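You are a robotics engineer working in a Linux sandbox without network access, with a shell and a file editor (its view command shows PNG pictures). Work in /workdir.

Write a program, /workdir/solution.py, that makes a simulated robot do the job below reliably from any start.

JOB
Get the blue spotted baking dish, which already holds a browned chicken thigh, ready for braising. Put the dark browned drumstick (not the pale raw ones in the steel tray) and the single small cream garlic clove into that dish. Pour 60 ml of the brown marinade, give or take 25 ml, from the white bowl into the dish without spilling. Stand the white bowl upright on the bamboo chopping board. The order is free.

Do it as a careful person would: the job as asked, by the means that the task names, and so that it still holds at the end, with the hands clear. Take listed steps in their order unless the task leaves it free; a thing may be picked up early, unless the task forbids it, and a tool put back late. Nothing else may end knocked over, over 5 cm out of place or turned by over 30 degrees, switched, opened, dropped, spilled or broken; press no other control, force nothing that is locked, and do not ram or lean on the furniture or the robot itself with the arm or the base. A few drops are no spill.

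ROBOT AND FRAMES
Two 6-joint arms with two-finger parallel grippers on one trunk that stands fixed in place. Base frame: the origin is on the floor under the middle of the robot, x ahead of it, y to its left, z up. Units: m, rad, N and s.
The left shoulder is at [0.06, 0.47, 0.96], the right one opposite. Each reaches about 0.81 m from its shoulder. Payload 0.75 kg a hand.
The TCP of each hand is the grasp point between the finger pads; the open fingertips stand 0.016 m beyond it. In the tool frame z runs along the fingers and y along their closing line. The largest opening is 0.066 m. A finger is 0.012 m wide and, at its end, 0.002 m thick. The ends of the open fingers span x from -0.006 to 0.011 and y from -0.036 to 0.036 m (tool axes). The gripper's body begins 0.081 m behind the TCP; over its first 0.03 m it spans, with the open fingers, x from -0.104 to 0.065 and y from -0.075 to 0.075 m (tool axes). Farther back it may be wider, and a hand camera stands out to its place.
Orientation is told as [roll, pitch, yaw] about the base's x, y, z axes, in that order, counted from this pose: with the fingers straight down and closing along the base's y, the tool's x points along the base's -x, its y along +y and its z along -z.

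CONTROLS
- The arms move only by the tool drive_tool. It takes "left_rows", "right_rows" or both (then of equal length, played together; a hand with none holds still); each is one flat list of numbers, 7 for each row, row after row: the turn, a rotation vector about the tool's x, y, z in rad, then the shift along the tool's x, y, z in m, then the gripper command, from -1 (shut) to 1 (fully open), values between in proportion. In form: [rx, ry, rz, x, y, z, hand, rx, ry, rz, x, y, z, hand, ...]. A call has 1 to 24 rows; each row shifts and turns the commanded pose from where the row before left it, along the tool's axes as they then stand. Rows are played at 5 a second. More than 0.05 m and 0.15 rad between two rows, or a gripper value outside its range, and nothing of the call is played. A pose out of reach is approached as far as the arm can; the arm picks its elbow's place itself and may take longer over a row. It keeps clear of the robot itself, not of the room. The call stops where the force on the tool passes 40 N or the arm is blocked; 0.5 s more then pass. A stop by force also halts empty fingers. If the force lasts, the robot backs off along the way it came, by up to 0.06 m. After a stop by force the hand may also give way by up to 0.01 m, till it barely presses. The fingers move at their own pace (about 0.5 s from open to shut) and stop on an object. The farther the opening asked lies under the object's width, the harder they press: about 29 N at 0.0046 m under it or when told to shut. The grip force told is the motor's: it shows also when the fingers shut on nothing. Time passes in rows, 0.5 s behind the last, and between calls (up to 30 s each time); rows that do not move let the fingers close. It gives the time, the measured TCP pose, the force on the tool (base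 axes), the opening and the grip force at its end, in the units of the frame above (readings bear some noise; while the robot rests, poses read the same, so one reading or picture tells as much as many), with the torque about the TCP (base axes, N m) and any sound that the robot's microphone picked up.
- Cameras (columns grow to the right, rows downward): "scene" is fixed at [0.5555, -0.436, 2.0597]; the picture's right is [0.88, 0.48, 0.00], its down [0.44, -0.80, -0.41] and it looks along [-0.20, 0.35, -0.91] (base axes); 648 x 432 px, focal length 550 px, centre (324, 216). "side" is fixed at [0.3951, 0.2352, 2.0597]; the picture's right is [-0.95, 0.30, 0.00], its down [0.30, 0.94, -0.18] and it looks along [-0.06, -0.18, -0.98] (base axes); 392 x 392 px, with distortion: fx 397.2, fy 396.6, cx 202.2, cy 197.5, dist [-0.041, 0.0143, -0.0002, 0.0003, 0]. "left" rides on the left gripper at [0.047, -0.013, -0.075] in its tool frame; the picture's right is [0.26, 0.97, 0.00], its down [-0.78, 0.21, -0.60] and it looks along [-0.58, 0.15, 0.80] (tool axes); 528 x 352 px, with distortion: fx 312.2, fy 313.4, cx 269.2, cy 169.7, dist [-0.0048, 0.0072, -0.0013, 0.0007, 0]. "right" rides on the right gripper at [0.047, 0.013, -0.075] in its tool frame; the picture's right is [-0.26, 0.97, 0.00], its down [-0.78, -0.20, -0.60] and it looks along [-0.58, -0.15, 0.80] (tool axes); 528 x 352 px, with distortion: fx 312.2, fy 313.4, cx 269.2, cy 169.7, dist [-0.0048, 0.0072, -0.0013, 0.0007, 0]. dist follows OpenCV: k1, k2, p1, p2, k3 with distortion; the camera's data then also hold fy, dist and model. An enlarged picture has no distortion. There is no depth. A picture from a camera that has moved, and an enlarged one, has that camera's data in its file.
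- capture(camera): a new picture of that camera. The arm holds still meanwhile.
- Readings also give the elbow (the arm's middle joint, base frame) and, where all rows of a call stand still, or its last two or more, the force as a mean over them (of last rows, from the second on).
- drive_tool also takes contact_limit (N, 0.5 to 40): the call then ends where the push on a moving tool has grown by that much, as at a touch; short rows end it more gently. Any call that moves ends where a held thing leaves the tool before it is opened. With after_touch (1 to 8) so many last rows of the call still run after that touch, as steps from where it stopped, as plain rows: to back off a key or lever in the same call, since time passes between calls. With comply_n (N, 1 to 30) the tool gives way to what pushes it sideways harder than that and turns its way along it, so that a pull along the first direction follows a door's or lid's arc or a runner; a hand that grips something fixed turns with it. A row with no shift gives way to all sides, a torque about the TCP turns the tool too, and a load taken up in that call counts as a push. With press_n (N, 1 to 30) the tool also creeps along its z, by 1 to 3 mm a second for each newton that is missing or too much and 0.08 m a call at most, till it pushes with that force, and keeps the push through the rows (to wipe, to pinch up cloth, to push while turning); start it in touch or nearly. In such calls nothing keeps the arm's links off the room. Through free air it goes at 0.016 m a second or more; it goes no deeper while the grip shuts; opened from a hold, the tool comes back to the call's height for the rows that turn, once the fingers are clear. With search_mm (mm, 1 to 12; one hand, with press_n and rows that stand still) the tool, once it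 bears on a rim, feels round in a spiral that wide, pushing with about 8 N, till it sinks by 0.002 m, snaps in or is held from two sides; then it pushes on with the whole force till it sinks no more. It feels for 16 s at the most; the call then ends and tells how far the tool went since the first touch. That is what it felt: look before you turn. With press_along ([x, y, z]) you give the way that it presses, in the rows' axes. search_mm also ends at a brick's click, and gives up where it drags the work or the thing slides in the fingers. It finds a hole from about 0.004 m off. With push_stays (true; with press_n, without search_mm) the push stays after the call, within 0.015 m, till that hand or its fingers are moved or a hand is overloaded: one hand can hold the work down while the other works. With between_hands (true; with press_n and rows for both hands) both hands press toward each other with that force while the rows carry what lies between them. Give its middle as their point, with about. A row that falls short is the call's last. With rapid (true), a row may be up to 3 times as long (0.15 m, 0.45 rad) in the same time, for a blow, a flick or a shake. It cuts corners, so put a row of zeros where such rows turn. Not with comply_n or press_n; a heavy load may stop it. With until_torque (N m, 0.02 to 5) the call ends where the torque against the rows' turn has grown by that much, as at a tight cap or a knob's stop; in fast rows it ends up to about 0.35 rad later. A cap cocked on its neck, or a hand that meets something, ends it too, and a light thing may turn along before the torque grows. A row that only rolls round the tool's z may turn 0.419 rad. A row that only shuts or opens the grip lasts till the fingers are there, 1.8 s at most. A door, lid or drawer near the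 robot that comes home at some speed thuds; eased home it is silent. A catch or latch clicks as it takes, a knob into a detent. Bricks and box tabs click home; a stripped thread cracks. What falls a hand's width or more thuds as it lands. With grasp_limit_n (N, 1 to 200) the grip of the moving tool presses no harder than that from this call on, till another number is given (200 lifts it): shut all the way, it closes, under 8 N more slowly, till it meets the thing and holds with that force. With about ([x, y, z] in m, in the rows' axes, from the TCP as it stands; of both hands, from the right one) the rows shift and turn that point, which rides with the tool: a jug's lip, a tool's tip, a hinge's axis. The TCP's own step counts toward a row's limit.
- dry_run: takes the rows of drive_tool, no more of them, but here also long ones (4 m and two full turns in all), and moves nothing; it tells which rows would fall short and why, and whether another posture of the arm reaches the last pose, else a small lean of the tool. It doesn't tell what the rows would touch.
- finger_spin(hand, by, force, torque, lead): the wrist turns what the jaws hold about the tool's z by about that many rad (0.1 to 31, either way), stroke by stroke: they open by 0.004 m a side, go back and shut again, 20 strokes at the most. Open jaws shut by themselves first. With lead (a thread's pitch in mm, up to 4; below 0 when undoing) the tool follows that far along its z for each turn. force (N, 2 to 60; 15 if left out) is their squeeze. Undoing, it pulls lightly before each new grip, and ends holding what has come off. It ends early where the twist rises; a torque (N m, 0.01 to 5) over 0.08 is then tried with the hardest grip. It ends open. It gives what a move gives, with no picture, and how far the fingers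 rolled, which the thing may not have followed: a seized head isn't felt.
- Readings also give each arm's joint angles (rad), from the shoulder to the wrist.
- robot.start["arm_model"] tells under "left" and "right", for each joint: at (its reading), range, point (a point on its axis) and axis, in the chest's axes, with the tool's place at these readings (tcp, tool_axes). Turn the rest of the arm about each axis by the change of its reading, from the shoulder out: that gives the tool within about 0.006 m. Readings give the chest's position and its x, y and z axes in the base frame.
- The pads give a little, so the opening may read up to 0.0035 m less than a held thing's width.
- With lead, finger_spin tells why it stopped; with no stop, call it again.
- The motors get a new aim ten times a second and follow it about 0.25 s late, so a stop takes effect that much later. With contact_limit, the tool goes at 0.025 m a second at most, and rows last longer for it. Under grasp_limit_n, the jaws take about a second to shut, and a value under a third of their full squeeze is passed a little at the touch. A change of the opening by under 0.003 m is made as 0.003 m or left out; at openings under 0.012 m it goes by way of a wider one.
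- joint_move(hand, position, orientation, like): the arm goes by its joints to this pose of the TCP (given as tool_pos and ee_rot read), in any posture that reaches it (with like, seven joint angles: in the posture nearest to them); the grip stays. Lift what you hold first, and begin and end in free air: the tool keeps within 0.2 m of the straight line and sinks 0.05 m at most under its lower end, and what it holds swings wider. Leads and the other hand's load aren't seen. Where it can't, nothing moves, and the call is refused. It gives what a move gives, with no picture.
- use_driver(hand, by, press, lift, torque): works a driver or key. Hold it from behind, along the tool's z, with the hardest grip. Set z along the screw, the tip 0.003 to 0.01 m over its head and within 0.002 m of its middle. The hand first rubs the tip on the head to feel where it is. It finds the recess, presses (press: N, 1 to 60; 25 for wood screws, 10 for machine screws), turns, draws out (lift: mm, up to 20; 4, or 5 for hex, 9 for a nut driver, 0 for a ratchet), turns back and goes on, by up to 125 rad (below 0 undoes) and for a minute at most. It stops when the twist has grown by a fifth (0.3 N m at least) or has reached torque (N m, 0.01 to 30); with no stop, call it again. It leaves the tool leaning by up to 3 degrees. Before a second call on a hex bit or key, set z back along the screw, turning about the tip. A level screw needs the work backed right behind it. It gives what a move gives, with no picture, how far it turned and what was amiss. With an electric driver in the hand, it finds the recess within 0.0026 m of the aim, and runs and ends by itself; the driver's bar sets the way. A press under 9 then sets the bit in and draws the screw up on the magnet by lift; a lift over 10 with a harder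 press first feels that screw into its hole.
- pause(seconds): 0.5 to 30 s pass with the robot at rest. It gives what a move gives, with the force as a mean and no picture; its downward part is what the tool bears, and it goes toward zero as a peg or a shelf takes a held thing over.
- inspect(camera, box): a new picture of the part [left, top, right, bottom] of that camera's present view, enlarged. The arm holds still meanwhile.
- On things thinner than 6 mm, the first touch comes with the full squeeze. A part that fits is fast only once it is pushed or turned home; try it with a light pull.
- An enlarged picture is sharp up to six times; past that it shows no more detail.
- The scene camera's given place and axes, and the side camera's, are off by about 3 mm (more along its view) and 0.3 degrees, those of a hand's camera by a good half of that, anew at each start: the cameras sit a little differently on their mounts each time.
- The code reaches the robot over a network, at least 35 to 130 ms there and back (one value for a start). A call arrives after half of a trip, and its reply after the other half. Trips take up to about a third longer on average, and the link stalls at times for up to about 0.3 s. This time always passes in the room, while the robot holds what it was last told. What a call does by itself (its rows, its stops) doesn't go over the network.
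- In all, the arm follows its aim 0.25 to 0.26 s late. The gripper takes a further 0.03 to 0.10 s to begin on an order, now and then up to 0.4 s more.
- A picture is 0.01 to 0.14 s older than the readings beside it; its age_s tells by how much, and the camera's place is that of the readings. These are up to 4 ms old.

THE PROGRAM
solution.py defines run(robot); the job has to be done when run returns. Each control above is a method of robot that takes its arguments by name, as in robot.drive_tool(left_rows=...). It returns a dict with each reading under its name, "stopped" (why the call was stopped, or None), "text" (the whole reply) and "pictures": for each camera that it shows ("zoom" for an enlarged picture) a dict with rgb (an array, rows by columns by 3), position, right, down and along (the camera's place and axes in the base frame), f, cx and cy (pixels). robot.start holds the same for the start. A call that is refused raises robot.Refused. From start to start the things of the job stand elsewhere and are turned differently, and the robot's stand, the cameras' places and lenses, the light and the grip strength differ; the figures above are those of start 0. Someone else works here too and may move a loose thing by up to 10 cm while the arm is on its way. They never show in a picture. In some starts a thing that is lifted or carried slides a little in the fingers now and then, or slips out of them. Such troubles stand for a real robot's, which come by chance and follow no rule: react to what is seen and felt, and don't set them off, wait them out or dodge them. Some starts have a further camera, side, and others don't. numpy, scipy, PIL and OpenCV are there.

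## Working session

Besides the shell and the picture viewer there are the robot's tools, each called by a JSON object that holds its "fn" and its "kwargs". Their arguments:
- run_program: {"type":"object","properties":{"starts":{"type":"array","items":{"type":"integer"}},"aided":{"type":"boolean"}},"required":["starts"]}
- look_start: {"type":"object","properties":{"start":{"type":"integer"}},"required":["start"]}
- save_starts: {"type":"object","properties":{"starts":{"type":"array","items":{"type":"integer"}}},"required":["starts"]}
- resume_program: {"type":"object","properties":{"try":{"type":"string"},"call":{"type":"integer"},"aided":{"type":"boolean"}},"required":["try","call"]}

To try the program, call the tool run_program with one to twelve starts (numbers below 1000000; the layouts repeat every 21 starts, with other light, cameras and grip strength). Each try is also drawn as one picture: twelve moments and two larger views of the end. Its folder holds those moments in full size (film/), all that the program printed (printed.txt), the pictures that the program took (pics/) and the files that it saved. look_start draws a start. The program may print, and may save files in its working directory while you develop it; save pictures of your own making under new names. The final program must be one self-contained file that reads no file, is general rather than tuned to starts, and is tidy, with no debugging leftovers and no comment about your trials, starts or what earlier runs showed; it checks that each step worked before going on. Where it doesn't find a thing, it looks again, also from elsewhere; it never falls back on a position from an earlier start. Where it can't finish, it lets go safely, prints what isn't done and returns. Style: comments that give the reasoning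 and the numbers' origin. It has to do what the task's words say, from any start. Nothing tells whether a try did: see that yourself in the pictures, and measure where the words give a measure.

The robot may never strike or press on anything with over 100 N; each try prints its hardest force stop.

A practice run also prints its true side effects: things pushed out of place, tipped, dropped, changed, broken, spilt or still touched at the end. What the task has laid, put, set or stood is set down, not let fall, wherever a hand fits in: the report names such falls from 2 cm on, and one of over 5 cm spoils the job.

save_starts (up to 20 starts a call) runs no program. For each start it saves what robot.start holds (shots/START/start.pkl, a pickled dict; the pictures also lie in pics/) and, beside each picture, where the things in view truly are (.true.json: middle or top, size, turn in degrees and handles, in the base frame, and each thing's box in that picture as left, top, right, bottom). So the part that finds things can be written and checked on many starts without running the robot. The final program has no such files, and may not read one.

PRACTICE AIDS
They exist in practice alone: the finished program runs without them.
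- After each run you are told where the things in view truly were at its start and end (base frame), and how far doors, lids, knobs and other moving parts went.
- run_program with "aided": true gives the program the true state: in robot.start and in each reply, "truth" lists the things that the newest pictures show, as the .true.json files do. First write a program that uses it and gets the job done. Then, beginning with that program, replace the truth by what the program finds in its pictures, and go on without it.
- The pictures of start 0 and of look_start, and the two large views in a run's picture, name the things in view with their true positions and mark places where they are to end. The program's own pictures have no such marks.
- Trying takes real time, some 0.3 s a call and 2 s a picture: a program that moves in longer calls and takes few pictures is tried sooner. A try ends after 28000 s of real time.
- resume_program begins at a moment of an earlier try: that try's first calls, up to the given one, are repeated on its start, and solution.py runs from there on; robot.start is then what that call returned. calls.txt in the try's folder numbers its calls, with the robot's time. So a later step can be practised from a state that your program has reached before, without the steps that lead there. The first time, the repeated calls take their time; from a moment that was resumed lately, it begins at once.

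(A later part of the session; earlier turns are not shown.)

View /workdir/dev/v.png

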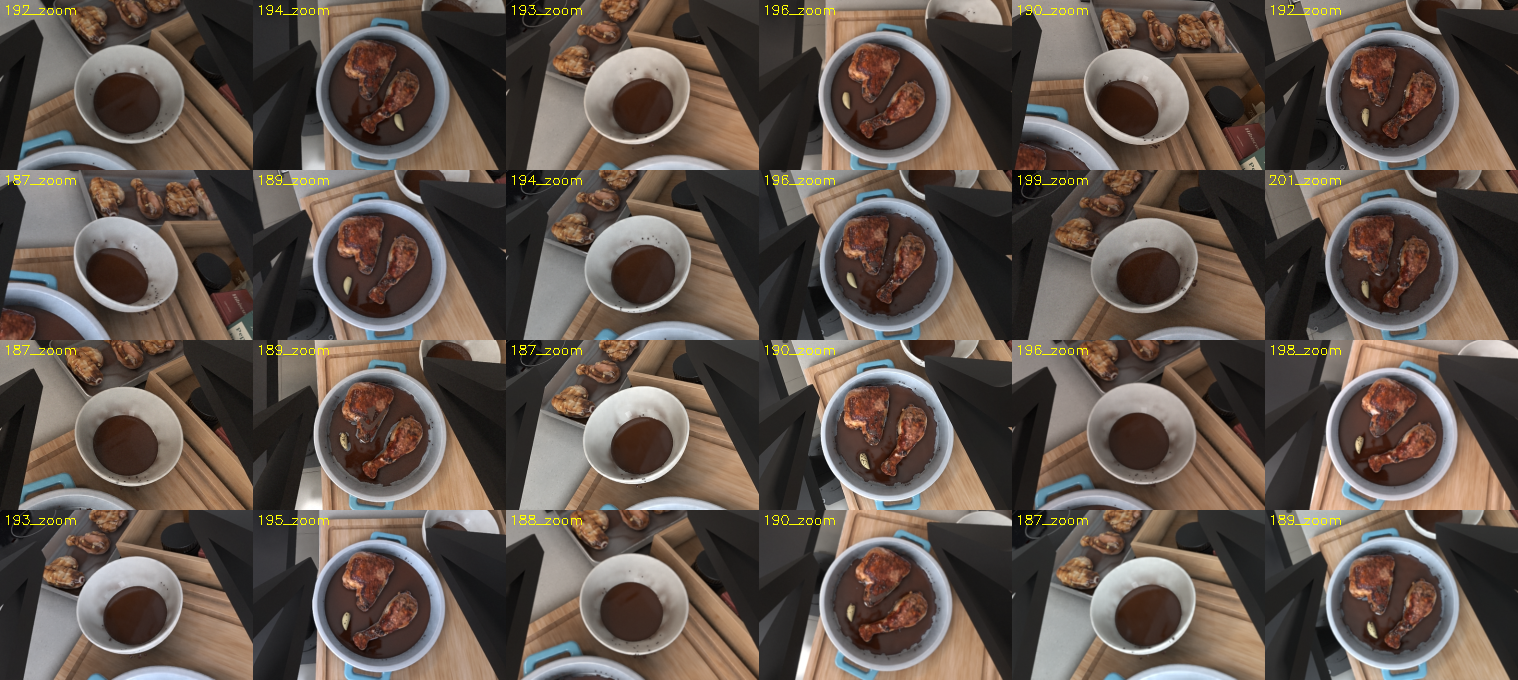

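```bash
cd /workdir/dev; cat parts/1_head.py parts/2_vision.py
```

```text
"""Gets the baking dish ready for braising.

The right hand sets the drumstick and the garlic clove down in the dish. The
left hand pinches the bowl's rim, pours, and stands the bowl on the board.
While one hand works, the camera of the other one watches it.

The hands truly lie some degrees off their readings. The rims of the dish and
the bowl are level circles of known size and height, so each sight of one
tells where the camera really is; joint offsets are fitted to all these sights.

Lengths are in m, angles in rad, volumes in ml. A pose is a 4 x 4 matrix.
"""
from collections import namedtuple
from itertools import product

import cv2
import numpy as np
from scipy import ndimage
from scipy.optimize import least_squares
from scipy.spatial.transform import Rotation

# Sizes of the things and heights over the floor, as measured on them.
COUNTER_Z = 0.900
BOARD_Z = 0.918
BOARD_HALF = np.array([0.230, 0.186])
DISH_FLOOR_Z = 0.925
DISH_INSIDE = 0.106                  # radius halfway up the wall
DISH_HANDLES = 0.142                 # radius that the handles reach
MEAT_TOP_Z = 0.968                   # top of a piece of chicken in the dish
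BOWL_HEIGHT = 0.068
BOWL_FOOT = 0.034                    # radius
BOWL_OUTSIDE = 0.0745                # the bowl is part of a hollow sphere
BOWL_INSIDE = 0.0703
BOWL_CENTRE = 0.0035                 # the sphere's centre over the rim
BOWL_BOTTOM = 0.0644                 # the flat inner bottom under that centre

# A rim is a ring of that radius with a rounded edge; rim_z is its crest at rest.
Vessel = namedtuple("Vessel", "name radius edge rim_z")
DISH = Vessel("dish", 0.1175, 0.004, 0.959)
BOWL = Vessel("bowl", 0.0727, 0.0017, COUNTER_Z + BOWL_HEIGHT)

# half_height: of the place that is gripped, over the support; area: seen from above, in m^2;
# widths: what the gripper can read when it holds the thing across; squeeze: in N, enough to
# hold it level, and well under the gripper's full 30 N, which can crush food.
Food = namedtuple("Food", "name half_height area widths squeeze")
DRUMSTICK = Food("drumstick", 0.018, 48e-4, (0.010, 0.034), 18)
GARLIC = Food("garlic clove", 0.0065, 3.6e-4, (0.005, 0.022), 12)

POUR_ML = 60.0
POUR_TOLERANCE = 25.0

# The gripper, from its data sheet: corners of its body, then the fingertips.
FULL_OPENING = 0.066
FINGERTIP = 0.016
HAND = np.array([[x, y, z] for x in (-0.104, 0.065) for y in (-0.075, 0.075)
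                 for z in (-0.081, -0.130)]
                + [[0.0, y, FINGERTIP] for y in (-0.036, 0.036)])
# Boxes and a jug beside the board reach 1.03; a joint move may sink by 0.05.
TRAVEL_Z = 1.085

UP = np.array([0.0, 0.0, 1.0])
FINGERS_DOWN = np.diag([-1.0, 1.0, -1.0])


class Trouble(Exception):
    """A step did not work out."""


# ---------------------------------------------------------------- geometry

def unit(v):
    return np.asarray(v, float) / np.linalg.norm(v, axis=-1, keepdims=True)


def turn(vector):
    return cv2.Rodrigues(np.asarray(vector, float))[0]


def turn_vector(rotation):
    return Rotation.from_matrix(rotation).as_rotvec()


def about_y(angle):
    return turn([0, angle, 0])


def about_z(angle):
    return turn([0, 0, angle])


def angle_between(a, b):
    return np.arctan2(np.linalg.norm(np.cross(a, b)), np.dot(a, b))


def align(a, b):
    """The smallest rotation that takes direction a to direction b."""
    axis = np.cross(a, b)
    return turn(axis / (np.linalg.norm(axis) + 1e-12) * angle_between(a, b))


def heading(azimuth, elevation=0.0):
    return about_z(azimuth) @ [np.cos(elevation), 0, np.sin(elevation)]


def azimuth_of(v):
    return np.arctan2(v[1], v[0])


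def at_height(point, z):
    return np.array([point[0], point[1], z])


def apart(a, b):
    """Horizontal distance; a may be an array of points."""
    return np.linalg.norm(np.asarray(a)[..., :2] - np.asarray(b)[:2], axis=-1)


def circle(normal=UP, count=72):
    """Unit vectors all round a normal."""
    a = np.arange(count) * 2 * np.pi / count
    return np.stack([np.cos(a), np.sin(a), 0 * a], -1) @ align(UP, normal).T


def pose_of(rotation, position):
    pose = np.eye(4)
    pose[:3, :3], pose[:3, 3] = rotation, position
    return pose


def apply(pose, points):
    return np.asarray(points) @ pose[:3, :3].T + pose[:3, 3]


def shifted(pose, by):
    return pose_of(pose[:3, :3], pose[:3, 3] + by)


def turned(pose, rotation, pivot):
    return pose_of(rotation, pivot - rotation @ pivot) @ pose


def step_between(a, b):
    """Turn and shift from pose a to pose b, along a's axes."""
    step = np.linalg.inv(a) @ b
    return turn_vector(step[:3, :3]), step[:3, 3]


# ---------------------------------------------------------------- pictures

def camera_pose(data):
    u, _, v = np.linalg.svd(np.array([data["right"], data["down"], data["along"]]).T)
    return pose_of(u @ v, data["position"])


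def sample(image, pixels):
    """The image at a 2-d array of pixel positions; NaN outside it."""
    pixels = np.nan_to_num(pixels, nan=-9).astype(np.float32)
    return cv2.remap(image, pixels[..., 0], pixels[..., 1], cv2.INTER_LINEAR,
                     borderValue=(np.nan,) * 4)


class Picture:
    """A picture and its camera. A hand camera's pose follows the arm's fitted offsets."""

    def __init__(self, data, arm=None):
        self.rgb = cv2.GaussianBlur(np.asarray(data["rgb"], np.float32), (0, 0), 0.8)
        self.focal = np.array([data["f"], data.get("fy", data["f"])])
        self.centre = np.array([data["cx"], data["cy"]])
        self.distortion = data.get("dist", [0] * 5)
        self.told = camera_pose(data)
        self.arm = arm
        if arm:
            self.angles = arm.posture_for(self.told @ np.linalg.inv(arm.mount))

    @property
    def pose(self):
        if not self.arm:
            return self.told
        return self.arm.pose_at(self.angles + self.arm.offsets) @ self.arm.mount

    @property
    def eye(self):
        return self.pose[:3, 3]

    def project(self, points):
        """Pixels of base-frame points; NaN for those far outside the field of view."""
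        local = apply(np.linalg.inv(self.pose), points)
        depth = np.where(local[..., 2] > 0.5 * np.linalg.norm(local, axis=-1), local[..., 2], np.nan)
        x, y = local[..., 0] / depth, local[..., 1] / depth
        k1, k2, p1, p2, k3 = self.distortion
        r2 = x * x + y * y
        gain = 1 + r2 * (k1 + r2 * (k2 + r2 * k3))
        bent = [x * gain + 2 * p1 * x * y + p2 * (r2 + 2 * x * x),
                y * gain + 2 * p2 * x * y + p1 * (r2 + 2 * y * y)]
        return np.stack(bent, -1) * self.focal + self.centre


class TopView:
    """A picture redrawn as a map of the level plane through centre.

    Colours are logarithms of channel ratios, which shade and exposure leave alone:
    red = log(R/G) is 0.22 on the board, 0.45 on browned meat and -0.07 on the dish;
    warm = log(G/B) is 0.22 on the board, 0.3 on garlic and -0.08 on the dish.
    """

    def __init__(self, picture, centre, half, cell):
        ticks = np.arange(-round(half / cell), round(half / cell) + 1) * cell
        self.cell = cell
        self.points = centre + np.stack(np.meshgrid(ticks, ticks, [0.0], indexing="ij"), -1)[:, :, 0]
        log = np.log(sample(picture.rgb, picture.project(self.points)) + 4)
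        self.light = log[..., 1]
        self.red = log[..., 0] - log[..., 1]
        self.warm = log[..., 1] - log[..., 2]
        # The robot's own fingers are dark and colourless.
        self.seen = (self.light > 4.2) | (self.red > 0.12)
        self.wood = (self.red > 0.12) & (self.red < 0.33) & (self.warm > 0.11) & (self.light > 4.2)

    def disc(self, outer, inner=-1.0):
        ticks = np.arange(-round(outer / self.cell), round(outer / self.cell) + 1) * self.cell
        radius = np.hypot(*np.meshgrid(ticks, ticks))
        return ((radius <= outer + self.cell / 4) & (radius > inner)).astype(np.uint8)

    def mean(self, values, outer, inner=-1.0):
        """Mean over a disc or ring round each cell; what isn't seen counts as 0."""
        kernel = self.disc(outer, inner).astype(np.float32)
        values = np.where(self.seen, values, 0).astype(np.float32)
        return cv2.filter2D(values, -1, kernel / kernel.sum(), borderType=cv2.BORDER_CONSTANT)

    def usual(self, values, where, otherwise=0.0):
        return np.median(values[where]) if where.sum() > 200 else otherwise

    def tidy(self, mask, thinnest, gaps):
        """The mask without thin lines, narrow gaps and holes."""
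        mask = cv2.morphologyEx(mask.astype(np.uint8), cv2.MORPH_OPEN, self.disc(thinnest / 2))
        return ndimage.binary_fill_holes(cv2.morphologyEx(mask, cv2.MORPH_CLOSE, self.disc(gaps / 2)))

    def lookup(self, values, points):
        """A map's values at base-frame points."""
        index = (points[..., :2] - self.points[0, 0, :2]) / self.cell
        return ndimage.map_coordinates(values, np.moveaxis(index, -1, 0), order=1, mode="nearest")


# ---------------------------------------------------------------- dish, bowl and board

def rim_guesses(picture, vessel, centre, half, count=3):
    """The likeliest places of a vessel's rim within half of centre."""
    view = TopView(picture, centre, half + 0.1, 0.005)
    if vessel is DISH:
        # Bluish inside the rim, and less so all round it.
        blue = np.clip(-(view.red + view.warm), -0.2, 0.12)
        inside = view.mean(blue, 0.12, 0.085)
        score = np.minimum(inside - view.mean(blue, 0.155, 0.125), 3 * inside + 0.05)
    else:
        # A light, colourless ring, with brown some 0.04 m further down.
        lower = TopView(picture, centre - 0.04 * UP, half + 0.1, 0.005)
        white = (np.abs(view.red) < 0.12) & (view.light > 4.3)
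        brown = (lower.red > 0.1) & (lower.light < 4.7)
        score = lower.mean(brown, 0.055) * view.mean(white, 0.085, 0.065) ** 3
    guesses = []
    # Even half hidden, a vessel scores 0.1 or more.
    while len(guesses) < count and score.max() > 0.07:
        guesses.append(view.points[np.unravel_index(score.argmax(), score.shape)])
        score[apart(view.points, guesses[-1]) < 0.04] = -1
    return guesses


def rim_outline(vessel, eye, centre, normal):
    """Points of a vessel's outline, and at each the way from its white to the darker side."""
    radial = circle(normal, 120)
    core = centre + vessel.radius * radial - vessel.edge * normal
    sight = unit(core - eye)
    outward = unit(np.cross(np.cross(normal, radial), sight)) * np.sign(sight @ normal)[:, None]
    if vessel is DISH:
        return core + vessel.edge * outward, outward
    # The bowl's near rim blends into its outer wall, so there the inner edge
    # is taken, and the sphere's own outline below it.
    outward[(sight * (radial - 0.08 * normal)).sum(1) < 0] *= -1
    middle = centre + BOWL_CENTRE * normal
    sine = BOWL_OUTSIDE / np.linalg.norm(middle - eye)
    grazing = circle(unit(middle - eye), 120) * np.sqrt(1 - sine ** 2) - unit(middle - eye) * sine
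    wall = middle + BOWL_OUTSIDE * grazing
    below = (centre - wall) @ normal
    shown = (below > 0.003) & (below < 0.04)
    return (np.vstack([core + vessel.edge * outward, wall[shown]]),
            np.vstack([outward, grazing[shown]]))


def edge_offsets(image, pixels, across, reach):
    """Where the image darkens most along each pixel's direction, and by how much."""
    steps = np.arange(-reach - 1, reach + 1.01, 0.5)
    profile = sample(image, pixels[:, None] + steps[:, None] * across[:, None])
    drop = np.nan_to_num(profile[:, :-4] - profile[:, 4:])
    # An edge counts only if its lighter side can be the white of the vessel.
    drop[profile[:, :-4] < np.percentile(np.nan_to_num(profile), 90) - 0.9] = 0
    steps = steps[2:-2]
    merit = np.sqrt(np.maximum(drop, 0)) * np.exp(-0.5 * (steps / reach) ** 2)
    best = np.clip(merit.argmax(1), 1, len(steps) - 2)
    before, peak, after = (drop[np.arange(len(drop)), best + k] for k in (-1, 0, 1))
    between = np.clip((before - after) / (2 * (before - 2 * peak + after) - 1e-9), -1, 1)
    return steps[best] + 0.5 * between, peak


Rim = namedtuple("Rim", "centre normal quality")


def fit_rim(picture, vessel, centre, normal=UP):
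    """Pulls a rim's pose onto the picture's edges; quality is the share of outline that fits."""
    whiteness = np.log(picture.rgb.min(-1) + 25)
    guessed = normal
    # The guess holds weakly: 0.03 m and 0.1 rad.
    prior = np.diag(np.array([0.03] * 3 + [0.1] * 2) ** -2.0)
    for reach in (0.014, 0.010, 0.007, 0.004, 0.0025, 0.0015, 0.0015):
        points, outward = rim_outline(vessel, picture.eye, centre, normal)
        pixels = picture.project(points)
        across = picture.project(points + 1e-3 * outward) - pixels
        if not np.isfinite(across).all():
            return Rim(centre, normal, 0.0)
        scale = np.median(np.linalg.norm(across, axis=1)) * 1e3
        across, reach = unit(across), max(3.0, reach * scale)
        offsets, contrast = edge_offsets(whiteness, pixels, across, reach)
        axes = align(UP, normal).T[:2]
        moves = list(np.eye(3)) + [np.cross(axis, points - centre) for axis in axes]
        jacobian = np.stack([((picture.project(points + 1e-5 * move) - pixels) * across).sum(1) / 1e-5
                             for move in moves], -1)
        drift = np.r_[0, 0, 0, axes @ np.cross(guessed, normal)]
        noise, change = max(0.5, reach / 6), np.zeros(5)
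        for lenience in np.maximum(1, 3 - 0.4 * np.arange(12)):
            misfit = (jacobian @ change - offsets) / (noise * lenience)
            weight = np.clip(contrast / 0.08, 0, 1) / (2 * noise * (1 + misfit ** 2)) ** 2
            change = np.linalg.solve(jacobian.T @ (jacobian * weight[:, None]) + prior,
                                     jacobian.T @ (weight * offsets) - prior @ drift)
        centre, normal = centre + change[:3], turn(change[3:] @ axes) @ normal
    fits = (np.abs(jacobian @ change - offsets) < max(1.0, 0.0006 * scale)) & (contrast > 0.03)
    return Rim(centre, normal, fits.mean())


def find_rim(picture, vessel, centre, normal=UP, half=0.15):
    """The vessel's rim at or within half of centre, or None.

    A true rim in full view fits along 0.75 of its outline or more, a chance one along 0.4.
    """
    def merit(rim):
        likely = abs(rim.centre[2] - centre[2]) < 0.05 and angle_between(rim.normal, normal) < 0.6
        return rim.quality * likely

    best = fit_rim(picture, vessel, centre, normal)
    if merit(best) < 0.6:
        others = [fit_rim(picture, vessel, guess, normal)
                  for guess in rim_guesses(picture, vessel, centre, half)]
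        best = max([best] + others, key=merit)
    # A fit may have caught another edge on one side; a nudge sets it free.
    for shift, tilt in np.random.default_rng(0).normal(size=(30, 2, 3)):
        if merit(best) > 0.75 or merit(best) == 0:
            break
        nudged = fit_rim(picture, vessel, best.centre + 0.012 * shift, turn(0.12 * tilt) @ best.normal)
        best = max(best, nudged, key=merit)
    # Where it is expected, a rim may be half hidden.
    return best if merit(best) > (0.52 if np.linalg.norm(best.centre - centre) < 0.04 else 0.7) else None


def is_the_one(picture, vessel, rim):
    """Pots and lids are round too; but the bowl holds marinade, and the dish stands on wood."""
    if vessel is BOWL:
        return measure_volume(picture, rim) is not None
    view = TopView(picture, rim.centre, 0.16, 0.004)
    return view.wood[view.disc(0.16, 0.125) > 0].mean() > 0.15


def fit_board(pictures, dish):
    """The board's pose (x along its length), and those of its corners that no picture shows.

    It is the rectangle of the board's size with most wood inside its outline and least outside.
    """
    views = [TopView(picture, at_height(dish, BOARD_Z), 0.45, 0.003) for picture in pictures]
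    view = views[0]
    votes = sum(np.where(v.wood, 1.0, -1.0) * (v.seen & (v.red < 0.33)) for v in views)
    votes = np.clip(votes, -1, 1) * (apart(view.points, dish) > DISH_HANDLES)
    along = np.linspace(-1, 1, 31)[:, None]
    border = np.vstack([np.hstack([along, 0 * along + side])[:, ::order]
                        for side in (-1, 1) for order in (1, -1)])

    def best_of(middle, yaws, shifts, band):
        smooth = ndimage.gaussian_filter(votes, band / 2 / view.cell)
        middles = middle + np.stack(np.meshgrid(shifts, shifts), -1).reshape(-1, 1, 2)
        options = []
        for yaw in yaws:
            inside, outside = (view.lookup(smooth, middles + (border * (BOARD_HALF + grow))
                                           @ about_z(yaw)[:2, :2].T).mean(1) for grow in (-band, band))
            score = inside - outside
            options.append((score.max(), yaw, middles[score.argmax(), 0]))
        return max(options, key=lambda option: option[0])

    _, yaw, middle = best_of(dish[:2], np.arange(0, np.pi, 0.08), np.arange(-0.14, 0.141, 0.014), 0.02)
    score, yaw, middle = best_of(middle, yaw + np.arange(-0.06, 0.061, 0.01),
                                 np.arange(-0.02, 0.021, 0.002), 0.006)
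    # An outline seen all round would score 2.
    if score < 0.3:
        raise Trouble("the board's outline is not to be seen")
    board = pose_of(about_z(yaw), at_height(middle, BOARD_Z))
    corners = apply(board, [np.r_[BOARD_HALF * [x, y], 0] for x in (-1, 1) for y in (-1, 1)])
    seen = ndimage.uniform_filter(np.any([v.seen for v in views], 0) * 1.0, 20)
    return board, corners[view.lookup(seen, corners) < 0.5]


def board_margin(board, points):
    """How far points lie inside the board's short edges and inside its long edges."""
    return BOARD_HALF - np.abs(apply(np.linalg.inv(board), points)[..., :2])


# ---------------------------------------------------------------- food

# grasp: where the TCP takes it; axis: its length, level; outline: points of its edge;
# vivid: its colour alone tells it from the other things in the kitchen.
Piece = namedtuple("Piece", "grasp axis outline vivid")


def food_colour(view, food):
    """How much a top view has of the food's colour, and the least that counts.

    Browned meat is redder than the board by 0.22 on the whole (raw meat by 0.16).
    Garlic is yellower by 0.2 than the board, the counter and the dish alike.
    """
    if food is DRUMSTICK:
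        return view.red - view.usual(view.red, view.wood, 0.21), 0.1
    yellow = view.warm - view.red
    return np.where((view.warm > 0.08) & (view.light > 4.2), yellow - view.usual(yellow, view.seen), 0), 0.085


def meat_in(view, reddish):
    """The meat among a top view's reddish cells, with its charred patches: blacker than shade, and beside red."""
    beside = cv2.dilate(view.tidy(reddish, 0.006, 0.010).astype(np.uint8), view.disc(0.012)) > 0
    black = view.light < view.usual(view.light, view.seen) - 1
    return view.tidy(beside & (reddish | black), 0.006, 0.010)


def drumstick_neck(points, axis, thickness):
    """The middle of a drumstick's neck, 0.034 m from the bone's end, and the direction of the meat there.

    The pads lie flat on the neck, and the knob stops it from swinging;
    the round meat would turn between them and be squeezed out.
    """
    middle = points.mean(0)
    axis = axis * np.sign(((points - middle) @ axis) @ thickness)
    across = np.cross(UP, axis)
    along, aside = (points - middle) @ axis, (points - middle) @ across
    neck = along.min() + 0.034
    near = np.abs(along - neck) < 0.022
    slope, beside = np.polyfit(along[near] - neck, aside[near], 1)
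    return middle + neck * axis + beside * across, unit(axis + slope * across)


def find_pieces(picture, food, centre, half):
    """All blobs of a food's colour and size round centre, at centre's height."""
    view = TopView(picture, centre, half, 0.001 if half < 0.2 else 0.0015)
    colour, least = food_colour(view, food)
    labels, count = ndimage.label(meat_in(view, colour > least) if food is DRUMSTICK
                                  else view.tidy(colour > least, 0.006, 0.003))
    areas = np.bincount(labels.ravel()) * view.cell ** 2
    # A slanted look smears a lump out over the plane.
    smear = 1 / max(0.4, unit(picture.eye - centre)[2])
    pieces = []
    for label in range(1, count + 1):
        if not 0.45 * food.area < areas[label] < 1.7 * food.area * smear:
            continue
        blob = labels == label
        points = view.points[blob]
        middle = points.mean(0)
        axis = np.r_[np.linalg.eigh(np.cov(points[:, :2].T))[1][:, 1], 0]
        if food is DRUMSTICK:
            middle, axis = drumstick_neck(points, axis, ndimage.distance_transform_edt(blob)[blob])
        edge = view.points[blob & ~ndimage.binary_erosion(blob)]
        coloured = blob & (colour > least)
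        vivid = np.median(colour[coloured]) > 1.85 * least and np.median(view.warm[coloured]) > 0.17
        print("      piece", middle, "area %.1f colour %.3f warm %.3f" % (areas[label] * 1e4, np.median(colour[coloured]), np.median(view.warm[coloured]))) if globals().get("VERBOSE") else 0  #D
        pieces.append(Piece(middle, axis, edge[::max(1, len(edge) // 60)], vivid))
    return pieces


def room_in_dish(picture, dish):
    """A top view of the dish, and each cell's distance to the wall or the nearest meat."""
    view = TopView(picture, at_height(dish, (DISH_FLOOR_Z + MEAT_TOP_Z) / 2), 0.2, 0.002)
    inside = apart(view.points, dish) < DISH_INSIDE
    free = inside & ~meat_in(view, inside & (view.red > 0.15))
    return view, (ndimage.distance_transform_edt(free) - ndimage.distance_transform_edt(~free)) * view.cell


# ---------------------------------------------------------------- marinade

def held_volume(depth, tilt):
    """What the bowl holds up to a level that lies depth under its sphere's centre."""
    def cap(below):
        height = max(BOWL_INSIDE - below, 0.0)
        return np.pi * height ** 2 * (BOWL_INSIDE - height / 3) * 1e6

    # The flat bottom takes a small cap away, as far as the liquid covers it.
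    wet, flat = np.arccos(np.minimum(np.array([depth, BOWL_BOTTOM]) / BOWL_INSIDE, 1))
    return max(cap(depth) - cap(BOWL_BOTTOM) * np.clip(0.5 + (wet - tilt) / (2 * flat), 0, 1), 0.0)


def lip_depth(tilt):
    """How far the lip's crest lies under the sphere's centre."""
    return BOWL.radius * np.sin(tilt) + (BOWL_CENTRE + BOWL.edge) * np.cos(tilt) - BOWL.edge


def brimming_tilt(volume):
    """The tilt at which that volume stands level with the lip."""
    tilts = np.arange(0, 1.25, 0.005)
    return tilts[np.argmin([abs(held_volume(lip_depth(tilt), tilt) - volume) for tilt in tilts])]


def measure_volume(picture, rim):
    """The marinade's volume, from where its edge lies on the inner wall; None if that is unclear."""
    # The wall at each depth under the sphere's centre, all round: the sphere or its flat bottom.
    depths = np.arange(0.020, 0.0685, 0.00025)
    around = circle(count=90)
    to_bottom = (BOWL_BOTTOM - depths * rim.normal[2]) / np.maximum(-around @ rim.normal, 1e-6)[:, None]
    radii = np.clip(to_bottom, 0, np.sqrt(BOWL_INSIDE ** 2 - depths ** 2))
    wall = rim.centre + BOWL_CENTRE * rim.normal + radii[..., None] * around[:, None] - depths[:, None] * UP
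    # It is seen only through the opening.
    sight = wall - picture.eye
    reach = ((rim.centre - picture.eye) @ rim.normal) / (sight @ rim.normal)
    through = np.linalg.norm(picture.eye + sight * reach[..., None] - rim.centre, axis=-1)
    shown = (reach < 1) & (through < BOWL_INSIDE - 0.003)
    if not shown.any():
        return None
    colours = sample(picture.rgb, picture.project(wall))
    colours[~shown] = np.nan
    colours /= np.percentile(np.nan_to_num(colours[shown]), 92, axis=0) + 1
    green = colours[..., 1]
    brown = (colours[..., 0] > 1.1 * green) & (green < 0.5)
    # Stains lie above the edge too: the edge is where pale above best parts from brown below.
    parting = (np.cumsum(green > 0.5, 1) + np.cumsum(brown[:, ::-1], 1)[:, ::-1]).argmax(1)
    drop = np.nan_to_num(green[:, :-8] - green[:, 8:]) * brown[:, 8:]
    drop *= np.abs(np.arange(4, len(depths) - 4) - parting[:, None]) < 10
    clear = drop.max(1) > 0.15
    if clear.sum() < 20:
        return None
    weight = np.maximum(drop - 0.5 * drop.max(1, keepdims=True), 0)[clear]
    edge = (weight * depths[4:-4]).sum(1) / weight.sum(1)
    # The camera's small errors show as a slope of the level, of about 1 mm across the bowl.
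    level = least_squares(lambda x: np.r_[x[0] + around[clear, :2] @ x[1:] - edge, x[1:]] * 1e3,
                          [np.median(edge), 0, 0], loss="cauchy", x_scale=1e-3).x[0]
    return held_volume(level, angle_between(rim.normal, UP))
```

```bash
cd /workdir/dev; cat parts/3_arm.py
```

```text
# ---------------------------------------------------------------- arms

class Arm:
    """One arm. Poses are true ones; the offsets turn them into what the motors read.

    A posture holds six angles: waist, tilt of the upper arm, bend of the elbow,
    roll of the forearm, pitch of the wrist and spin of the hand.
    """

    JOINTS = [0, 1, 3, 4, 5, 6]          # the third reading belongs to no joint

    def __init__(self, robot, side):
        self.robot, self.side = robot, side
        model = robot.start["arm_model"][side]
        chest = np.array(robot.start["chest position"])
        self.shoulder, elbow, wrist = np.array(model["point"])[[1, 3, 5]] + chest
        tool = pose_of(np.array(model["tool_axes"]).T, np.array(model["tcp"]) + chest)
        self.lengths = np.linalg.norm(np.diff([self.shoulder, elbow, wrist, tool[:3, 3]], axis=0), axis=1)
        # Match the model's readings to the posture's angles, in sign and in zero.
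        posture = self.posture_for(tool)
        waist = about_z(posture[0])
        forearm = waist @ about_y(posture[1] + posture[2])
        axes = [UP, waist[:, 1], waist[:, 1], forearm[:, 2], (forearm @ about_z(posture[3]))[:, 1], tool[:3, 2]]
        self.signs = np.sign((np.array(model["axis"])[self.JOINTS] * axes).sum(1))
        self.zeros = np.array(model["at"])[self.JOINTS] - self.signs * posture
        ranges = np.array(model["range"])[self.JOINTS]
        self.limits = np.sort((ranges - self.zeros[:, None]) * self.signs[:, None], 1)

        self.offsets = np.zeros(6)
        self.trim = np.zeros(6)
        self.command = 1.0
        self.take(robot.start)
        self.aim = self.angles
        self.camera = robot.start["pictures"][side]
        self.mount = np.linalg.inv(self.pose) @ camera_pose(self.camera)

    # -- kinematics

    def joints_at(self, posture):
        """Elbow, wrist and the tool's pose."""
        upper = about_z(posture[0]) @ about_y(posture[1])
        fore = upper @ about_y(posture[2])
        hand = fore @ about_z(posture[3]) @ about_y(posture[4]) @ about_z(posture[5])
        elbow, wrist, tcp = self.shoulder + np.cumsum(
            [axes[:, 2] * length for axes, length in zip((upper, fore, hand), self.lengths)], 0)
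        return elbow, wrist, pose_of(hand, tcp)

    def pose_at(self, posture):
        return self.joints_at(posture)[2]

    def posture_for(self, pose):
        """The elbow-up posture for a pose; out of reach, the elbow comes out straight."""
        upper, fore, hand = self.lengths
        wrist = pose[:3, 3] - pose[:3, 2] * hand - self.shoulder
        bend = np.arccos(np.clip((wrist @ wrist - upper ** 2 - fore ** 2) / (2 * upper * fore), -1, 1))
        waist = azimuth_of(wrist)
        tilt = (np.arctan2(np.hypot(*wrist[:2]), wrist[2])
                - np.arctan2(fore * np.sin(bend), upper + fore * np.cos(bend)))
        rest = (about_z(waist) @ about_y(tilt + bend)).T @ pose[:3, :3]
        return np.array([waist, tilt, bend, azimuth_of(rest[:, 2]),
                         np.arccos(np.clip(rest[2, 2], -1, 1)), np.arctan2(rest[2, 1], -rest[2, 0])])

    def ease(self, pose):
        """By how many rad a pose is within what the arm does well; below 0 it isn't.

        With a nearly straight elbow the reckoned force runs up to the stop, and with
        a nearly straight wrist the forearm whirls round.
        """
        posture = self.posture_for(pose)
        to_limits = np.minimum(posture - self.limits[:, 0], self.limits[:, 1] - posture).min()
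        return min(to_limits - 0.12, posture[2] - 0.85, posture[4] - 0.35, 2.3 - abs(posture[3]))

    def drawn_in(self, pose):
        """The pose, moved toward the shoulder as far as it takes to keep the elbow well bent."""
        inward = -heading(self.posture_for(pose)[0])
        options = [shifted(pose, back * inward) for back in np.arange(0, 0.13, 0.005)]
        return next((option for option in options if self.posture_for(option)[2] > 0.85), options[-1])

    def body(self, pose):
        """Points on the forearm and the hand."""
        elbow, wrist, _ = self.joints_at(self.posture_for(pose))
        return np.vstack([np.linspace(elbow, wrist, 5), np.linspace(wrist, pose[:3, 3], 4), apply(pose, HAND)])

    # -- readings

    def take(self, reply):
        told = Rotation.from_euler("xyz", reply[self.side + "_ee_rot"]).as_matrix() @ FINGERS_DOWN
        self.angles = self.posture_for(pose_of(told, reply[self.side + "_tool_pos"]))
        self.width = reply[self.side + "_width"]

    @property
    def pose(self):
        return self.pose_at(self.angles + self.offsets)

    def lag(self, posture, ways):
        """Reading minus command after the joints have moved these ways: their sag less their friction.

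        Both are measured on the empty arm; the shoulder's grow with the wrist's distance from it.
        """
        lever = apart(self.joints_at(posture)[1], self.shoulder)
        sag = np.array([0, 0.06 * lever - 0.004, 0.0063, 0, 0.0013, 0])
        friction = np.array([0.0027, 0.008 + 0.023 * lever, 0.0077, 0.0043, 0.0046, 0.0038])
        return sag + self.trim - ways * friction

    # -- motion

    def swing(self, pose):
        """A joint move through free air, after rising clear of everything."""
        self.rise()
        wanted = self.posture_for(pose) - self.offsets
        try:
            self.move_joints(wanted)
        except self.robot.Refused:
            # A long swing strays too far from the straight line; its halves don't.
            halfway = (self.angles + wanted) / 2
            while apply(self.pose_at(halfway), HAND)[:, 2].min() < TRAVEL_Z:
                halfway[1] -= 0.05
            self.move_joints(halfway)
            self.move_joints(wanted)

    def move_joints(self, wanted):
        aim = wanted - self.lag(wanted, np.sign(wanted - self.angles))
        told = self.pose_at(aim)
        reply = self.robot.joint_move(
            hand=self.side, position=told[:3, 3].tolist(),
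            orientation=Rotation.from_matrix(told[:3, :3] @ FINGERS_DOWN).as_euler("xyz").tolist(),
            like=np.insert(self.signs * aim + self.zeros, 2, 0).tolist())
        self.take(reply)
        self.aim = aim
        self.check(reply)

    def rise(self):
        """Up to travelling height."""
        short = TRAVEL_Z - apply(self.pose, HAND)[:, 2].min()
        if short > 0.015:
            self.glide(self.drawn_in(shifted(self.pose, short * UP)))

    def check(self, reply):
        if reply["stopped"]:
            # After a stop the robot commands the pose that it measures.
            self.aim = self.angles
            raise Trouble(f"the {self.side} arm was stopped: {reply['stopped']}")

    def play(self, aims, **options):
        """Drives through commanded postures, one row each, or more where a row would be too long."""
        rows, last = [], self.pose_at(self.aim)
        for aim in aims:
            rotation, shift = step_between(last, self.pose_at(aim))
            parts = int(max(np.linalg.norm(shift) / 0.045, np.linalg.norm(rotation) / 0.14)) + 1
            for between in np.linspace(self.aim, aim, parts + 1)[1:]:
                pose = self.pose_at(between)
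                rows.append(np.r_[np.concatenate(step_between(last, pose)), self.command])
                last = pose
            self.aim = aim
        for first in range(0, len(rows), 24):
            options[self.side + "_rows"] = np.ravel(rows[first:first + 24]).tolist()
            reply = self.robot.drive_tool(**options)
            self.take(reply)
            self.check(reply)

    def follow(self, poses, free=True):
        """Moves through poses, leading each joint by the lag that it has in that direction.

        What is left after a move in free air, such as a load's sag, goes into the trim.
        """
        wanted = [self.posture_for(pose) - self.offsets for pose in poses]
        # No joint may jump, and an elbow that is nearly straight may only bend.
        if (np.abs(np.diff([self.angles] + wanted, axis=0)).max() > 0.6
                or min(posture[2] for posture in wanted) < min(0.55, self.angles[2] - 0.05)):
            raise Trouble(f"the {self.side} arm can't follow that way")
        lag, farthest, ways, aims = self.angles - self.aim, self.angles, np.zeros(6), []
        for row, posture in enumerate(wanted):
            ahead = wanted[min(row + 2, len(wanted) - 1)]
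            moves = np.abs(ahead - farthest) > 0.002
            ways = np.where(moves, np.sign(ahead - farthest), ways)
            farthest = np.where(moves, ahead, farthest)
            lag = np.where(ways == 0, lag, self.lag(posture, ways))
            aims.append(posture - lag)
        self.play(aims)
        if free:
            self.trim += 0.4 * np.clip(self.angles - wanted[-1], -0.01, 0.01) * (ways != 0)

    def glide(self, pose, speed=0.1, rate=0.4, pivot=np.zeros(3), free=True):
        """Takes the tool point pivot along a straight line, with a soft start and end."""
        start = self.pose
        rotation = turn_vector(pose[:3, :3] @ start[:3, :3].T)
        first, last = apply(start, pivot), apply(pose, pivot)
        seconds = max(np.linalg.norm(last - first) / speed, np.linalg.norm(rotation) / rate)
        # Five rows a second; 22 leave room for split rows in a single call.
        t = np.linspace(0, 1, int(np.clip(5 * seconds + 1, 2, 22)) + 1)[1:]
        self.follow([shifted(turned(start, turn(rotation * s), first), (last - first) * s)
                     for s in t * t * (3 - 2 * t)], free)

    def reach(self, pose, within=0.002, **pace):
        """Glides to a pose and corrects what friction has left; that is never as much as 0.012 m."""
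        for _ in range(3):
            self.glide(pose, **pace)
            rotation, shift = map(np.linalg.norm, step_between(self.pose, pose))
            if shift > 0.012:
                raise Trouble(f"something is in the {self.side} hand's way")
            if shift < within and rotation < 10 * within:
                return

    def grip(self, opening, **options):
        """Opens or shuts the fingers; three rows cover their delay and their travel."""
        self.command = float(np.clip(2 * opening / FULL_OPENING - 1, -1, 1))
        self.play([self.aim] * 3, **options)

    def wait(self, seconds):
        self.take(self.robot.pause(seconds=seconds))

    # -- the hand camera

    def view_pose(self, target, eye, roll):
        """The pose that shows target from eye in the gap between the open fingers."""
        gap = unit([-0.077 if self.side == "left" else 0.077, 0.12, 1])
        sight = unit(target - eye)
        rotation = turn(sight * roll) @ align(FINGERS_DOWN @ self.mount[:3, :3] @ gap, sight) @ FINGERS_DOWN
        return pose_of(rotation, eye - rotation @ self.mount[:3, 3])

    def picture(self, target=None, half=None):
        """A new picture; enlarged to half m round target, if that is given and in view."""
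        if target is not None:
            camera = Picture(self.camera, self)
            camera.angles = self.angles
            middle = camera.project(target)
            radius = half * camera.focal[0] / np.linalg.norm(target - camera.eye)
            size = camera.rgb.shape[1::-1]
            if np.all((middle > 20) & (middle < np.array(size) - 20)):
                box = np.r_[np.maximum(middle - radius, 0), np.minimum(middle + radius, size)]
                reply = self.robot.inspect(camera=self.side, box=box.astype(int).tolist())
                return Picture(reply["pictures"]["zoom"], self)
        return Picture(self.robot.capture(camera=self.side)["pictures"][self.side], self)
```

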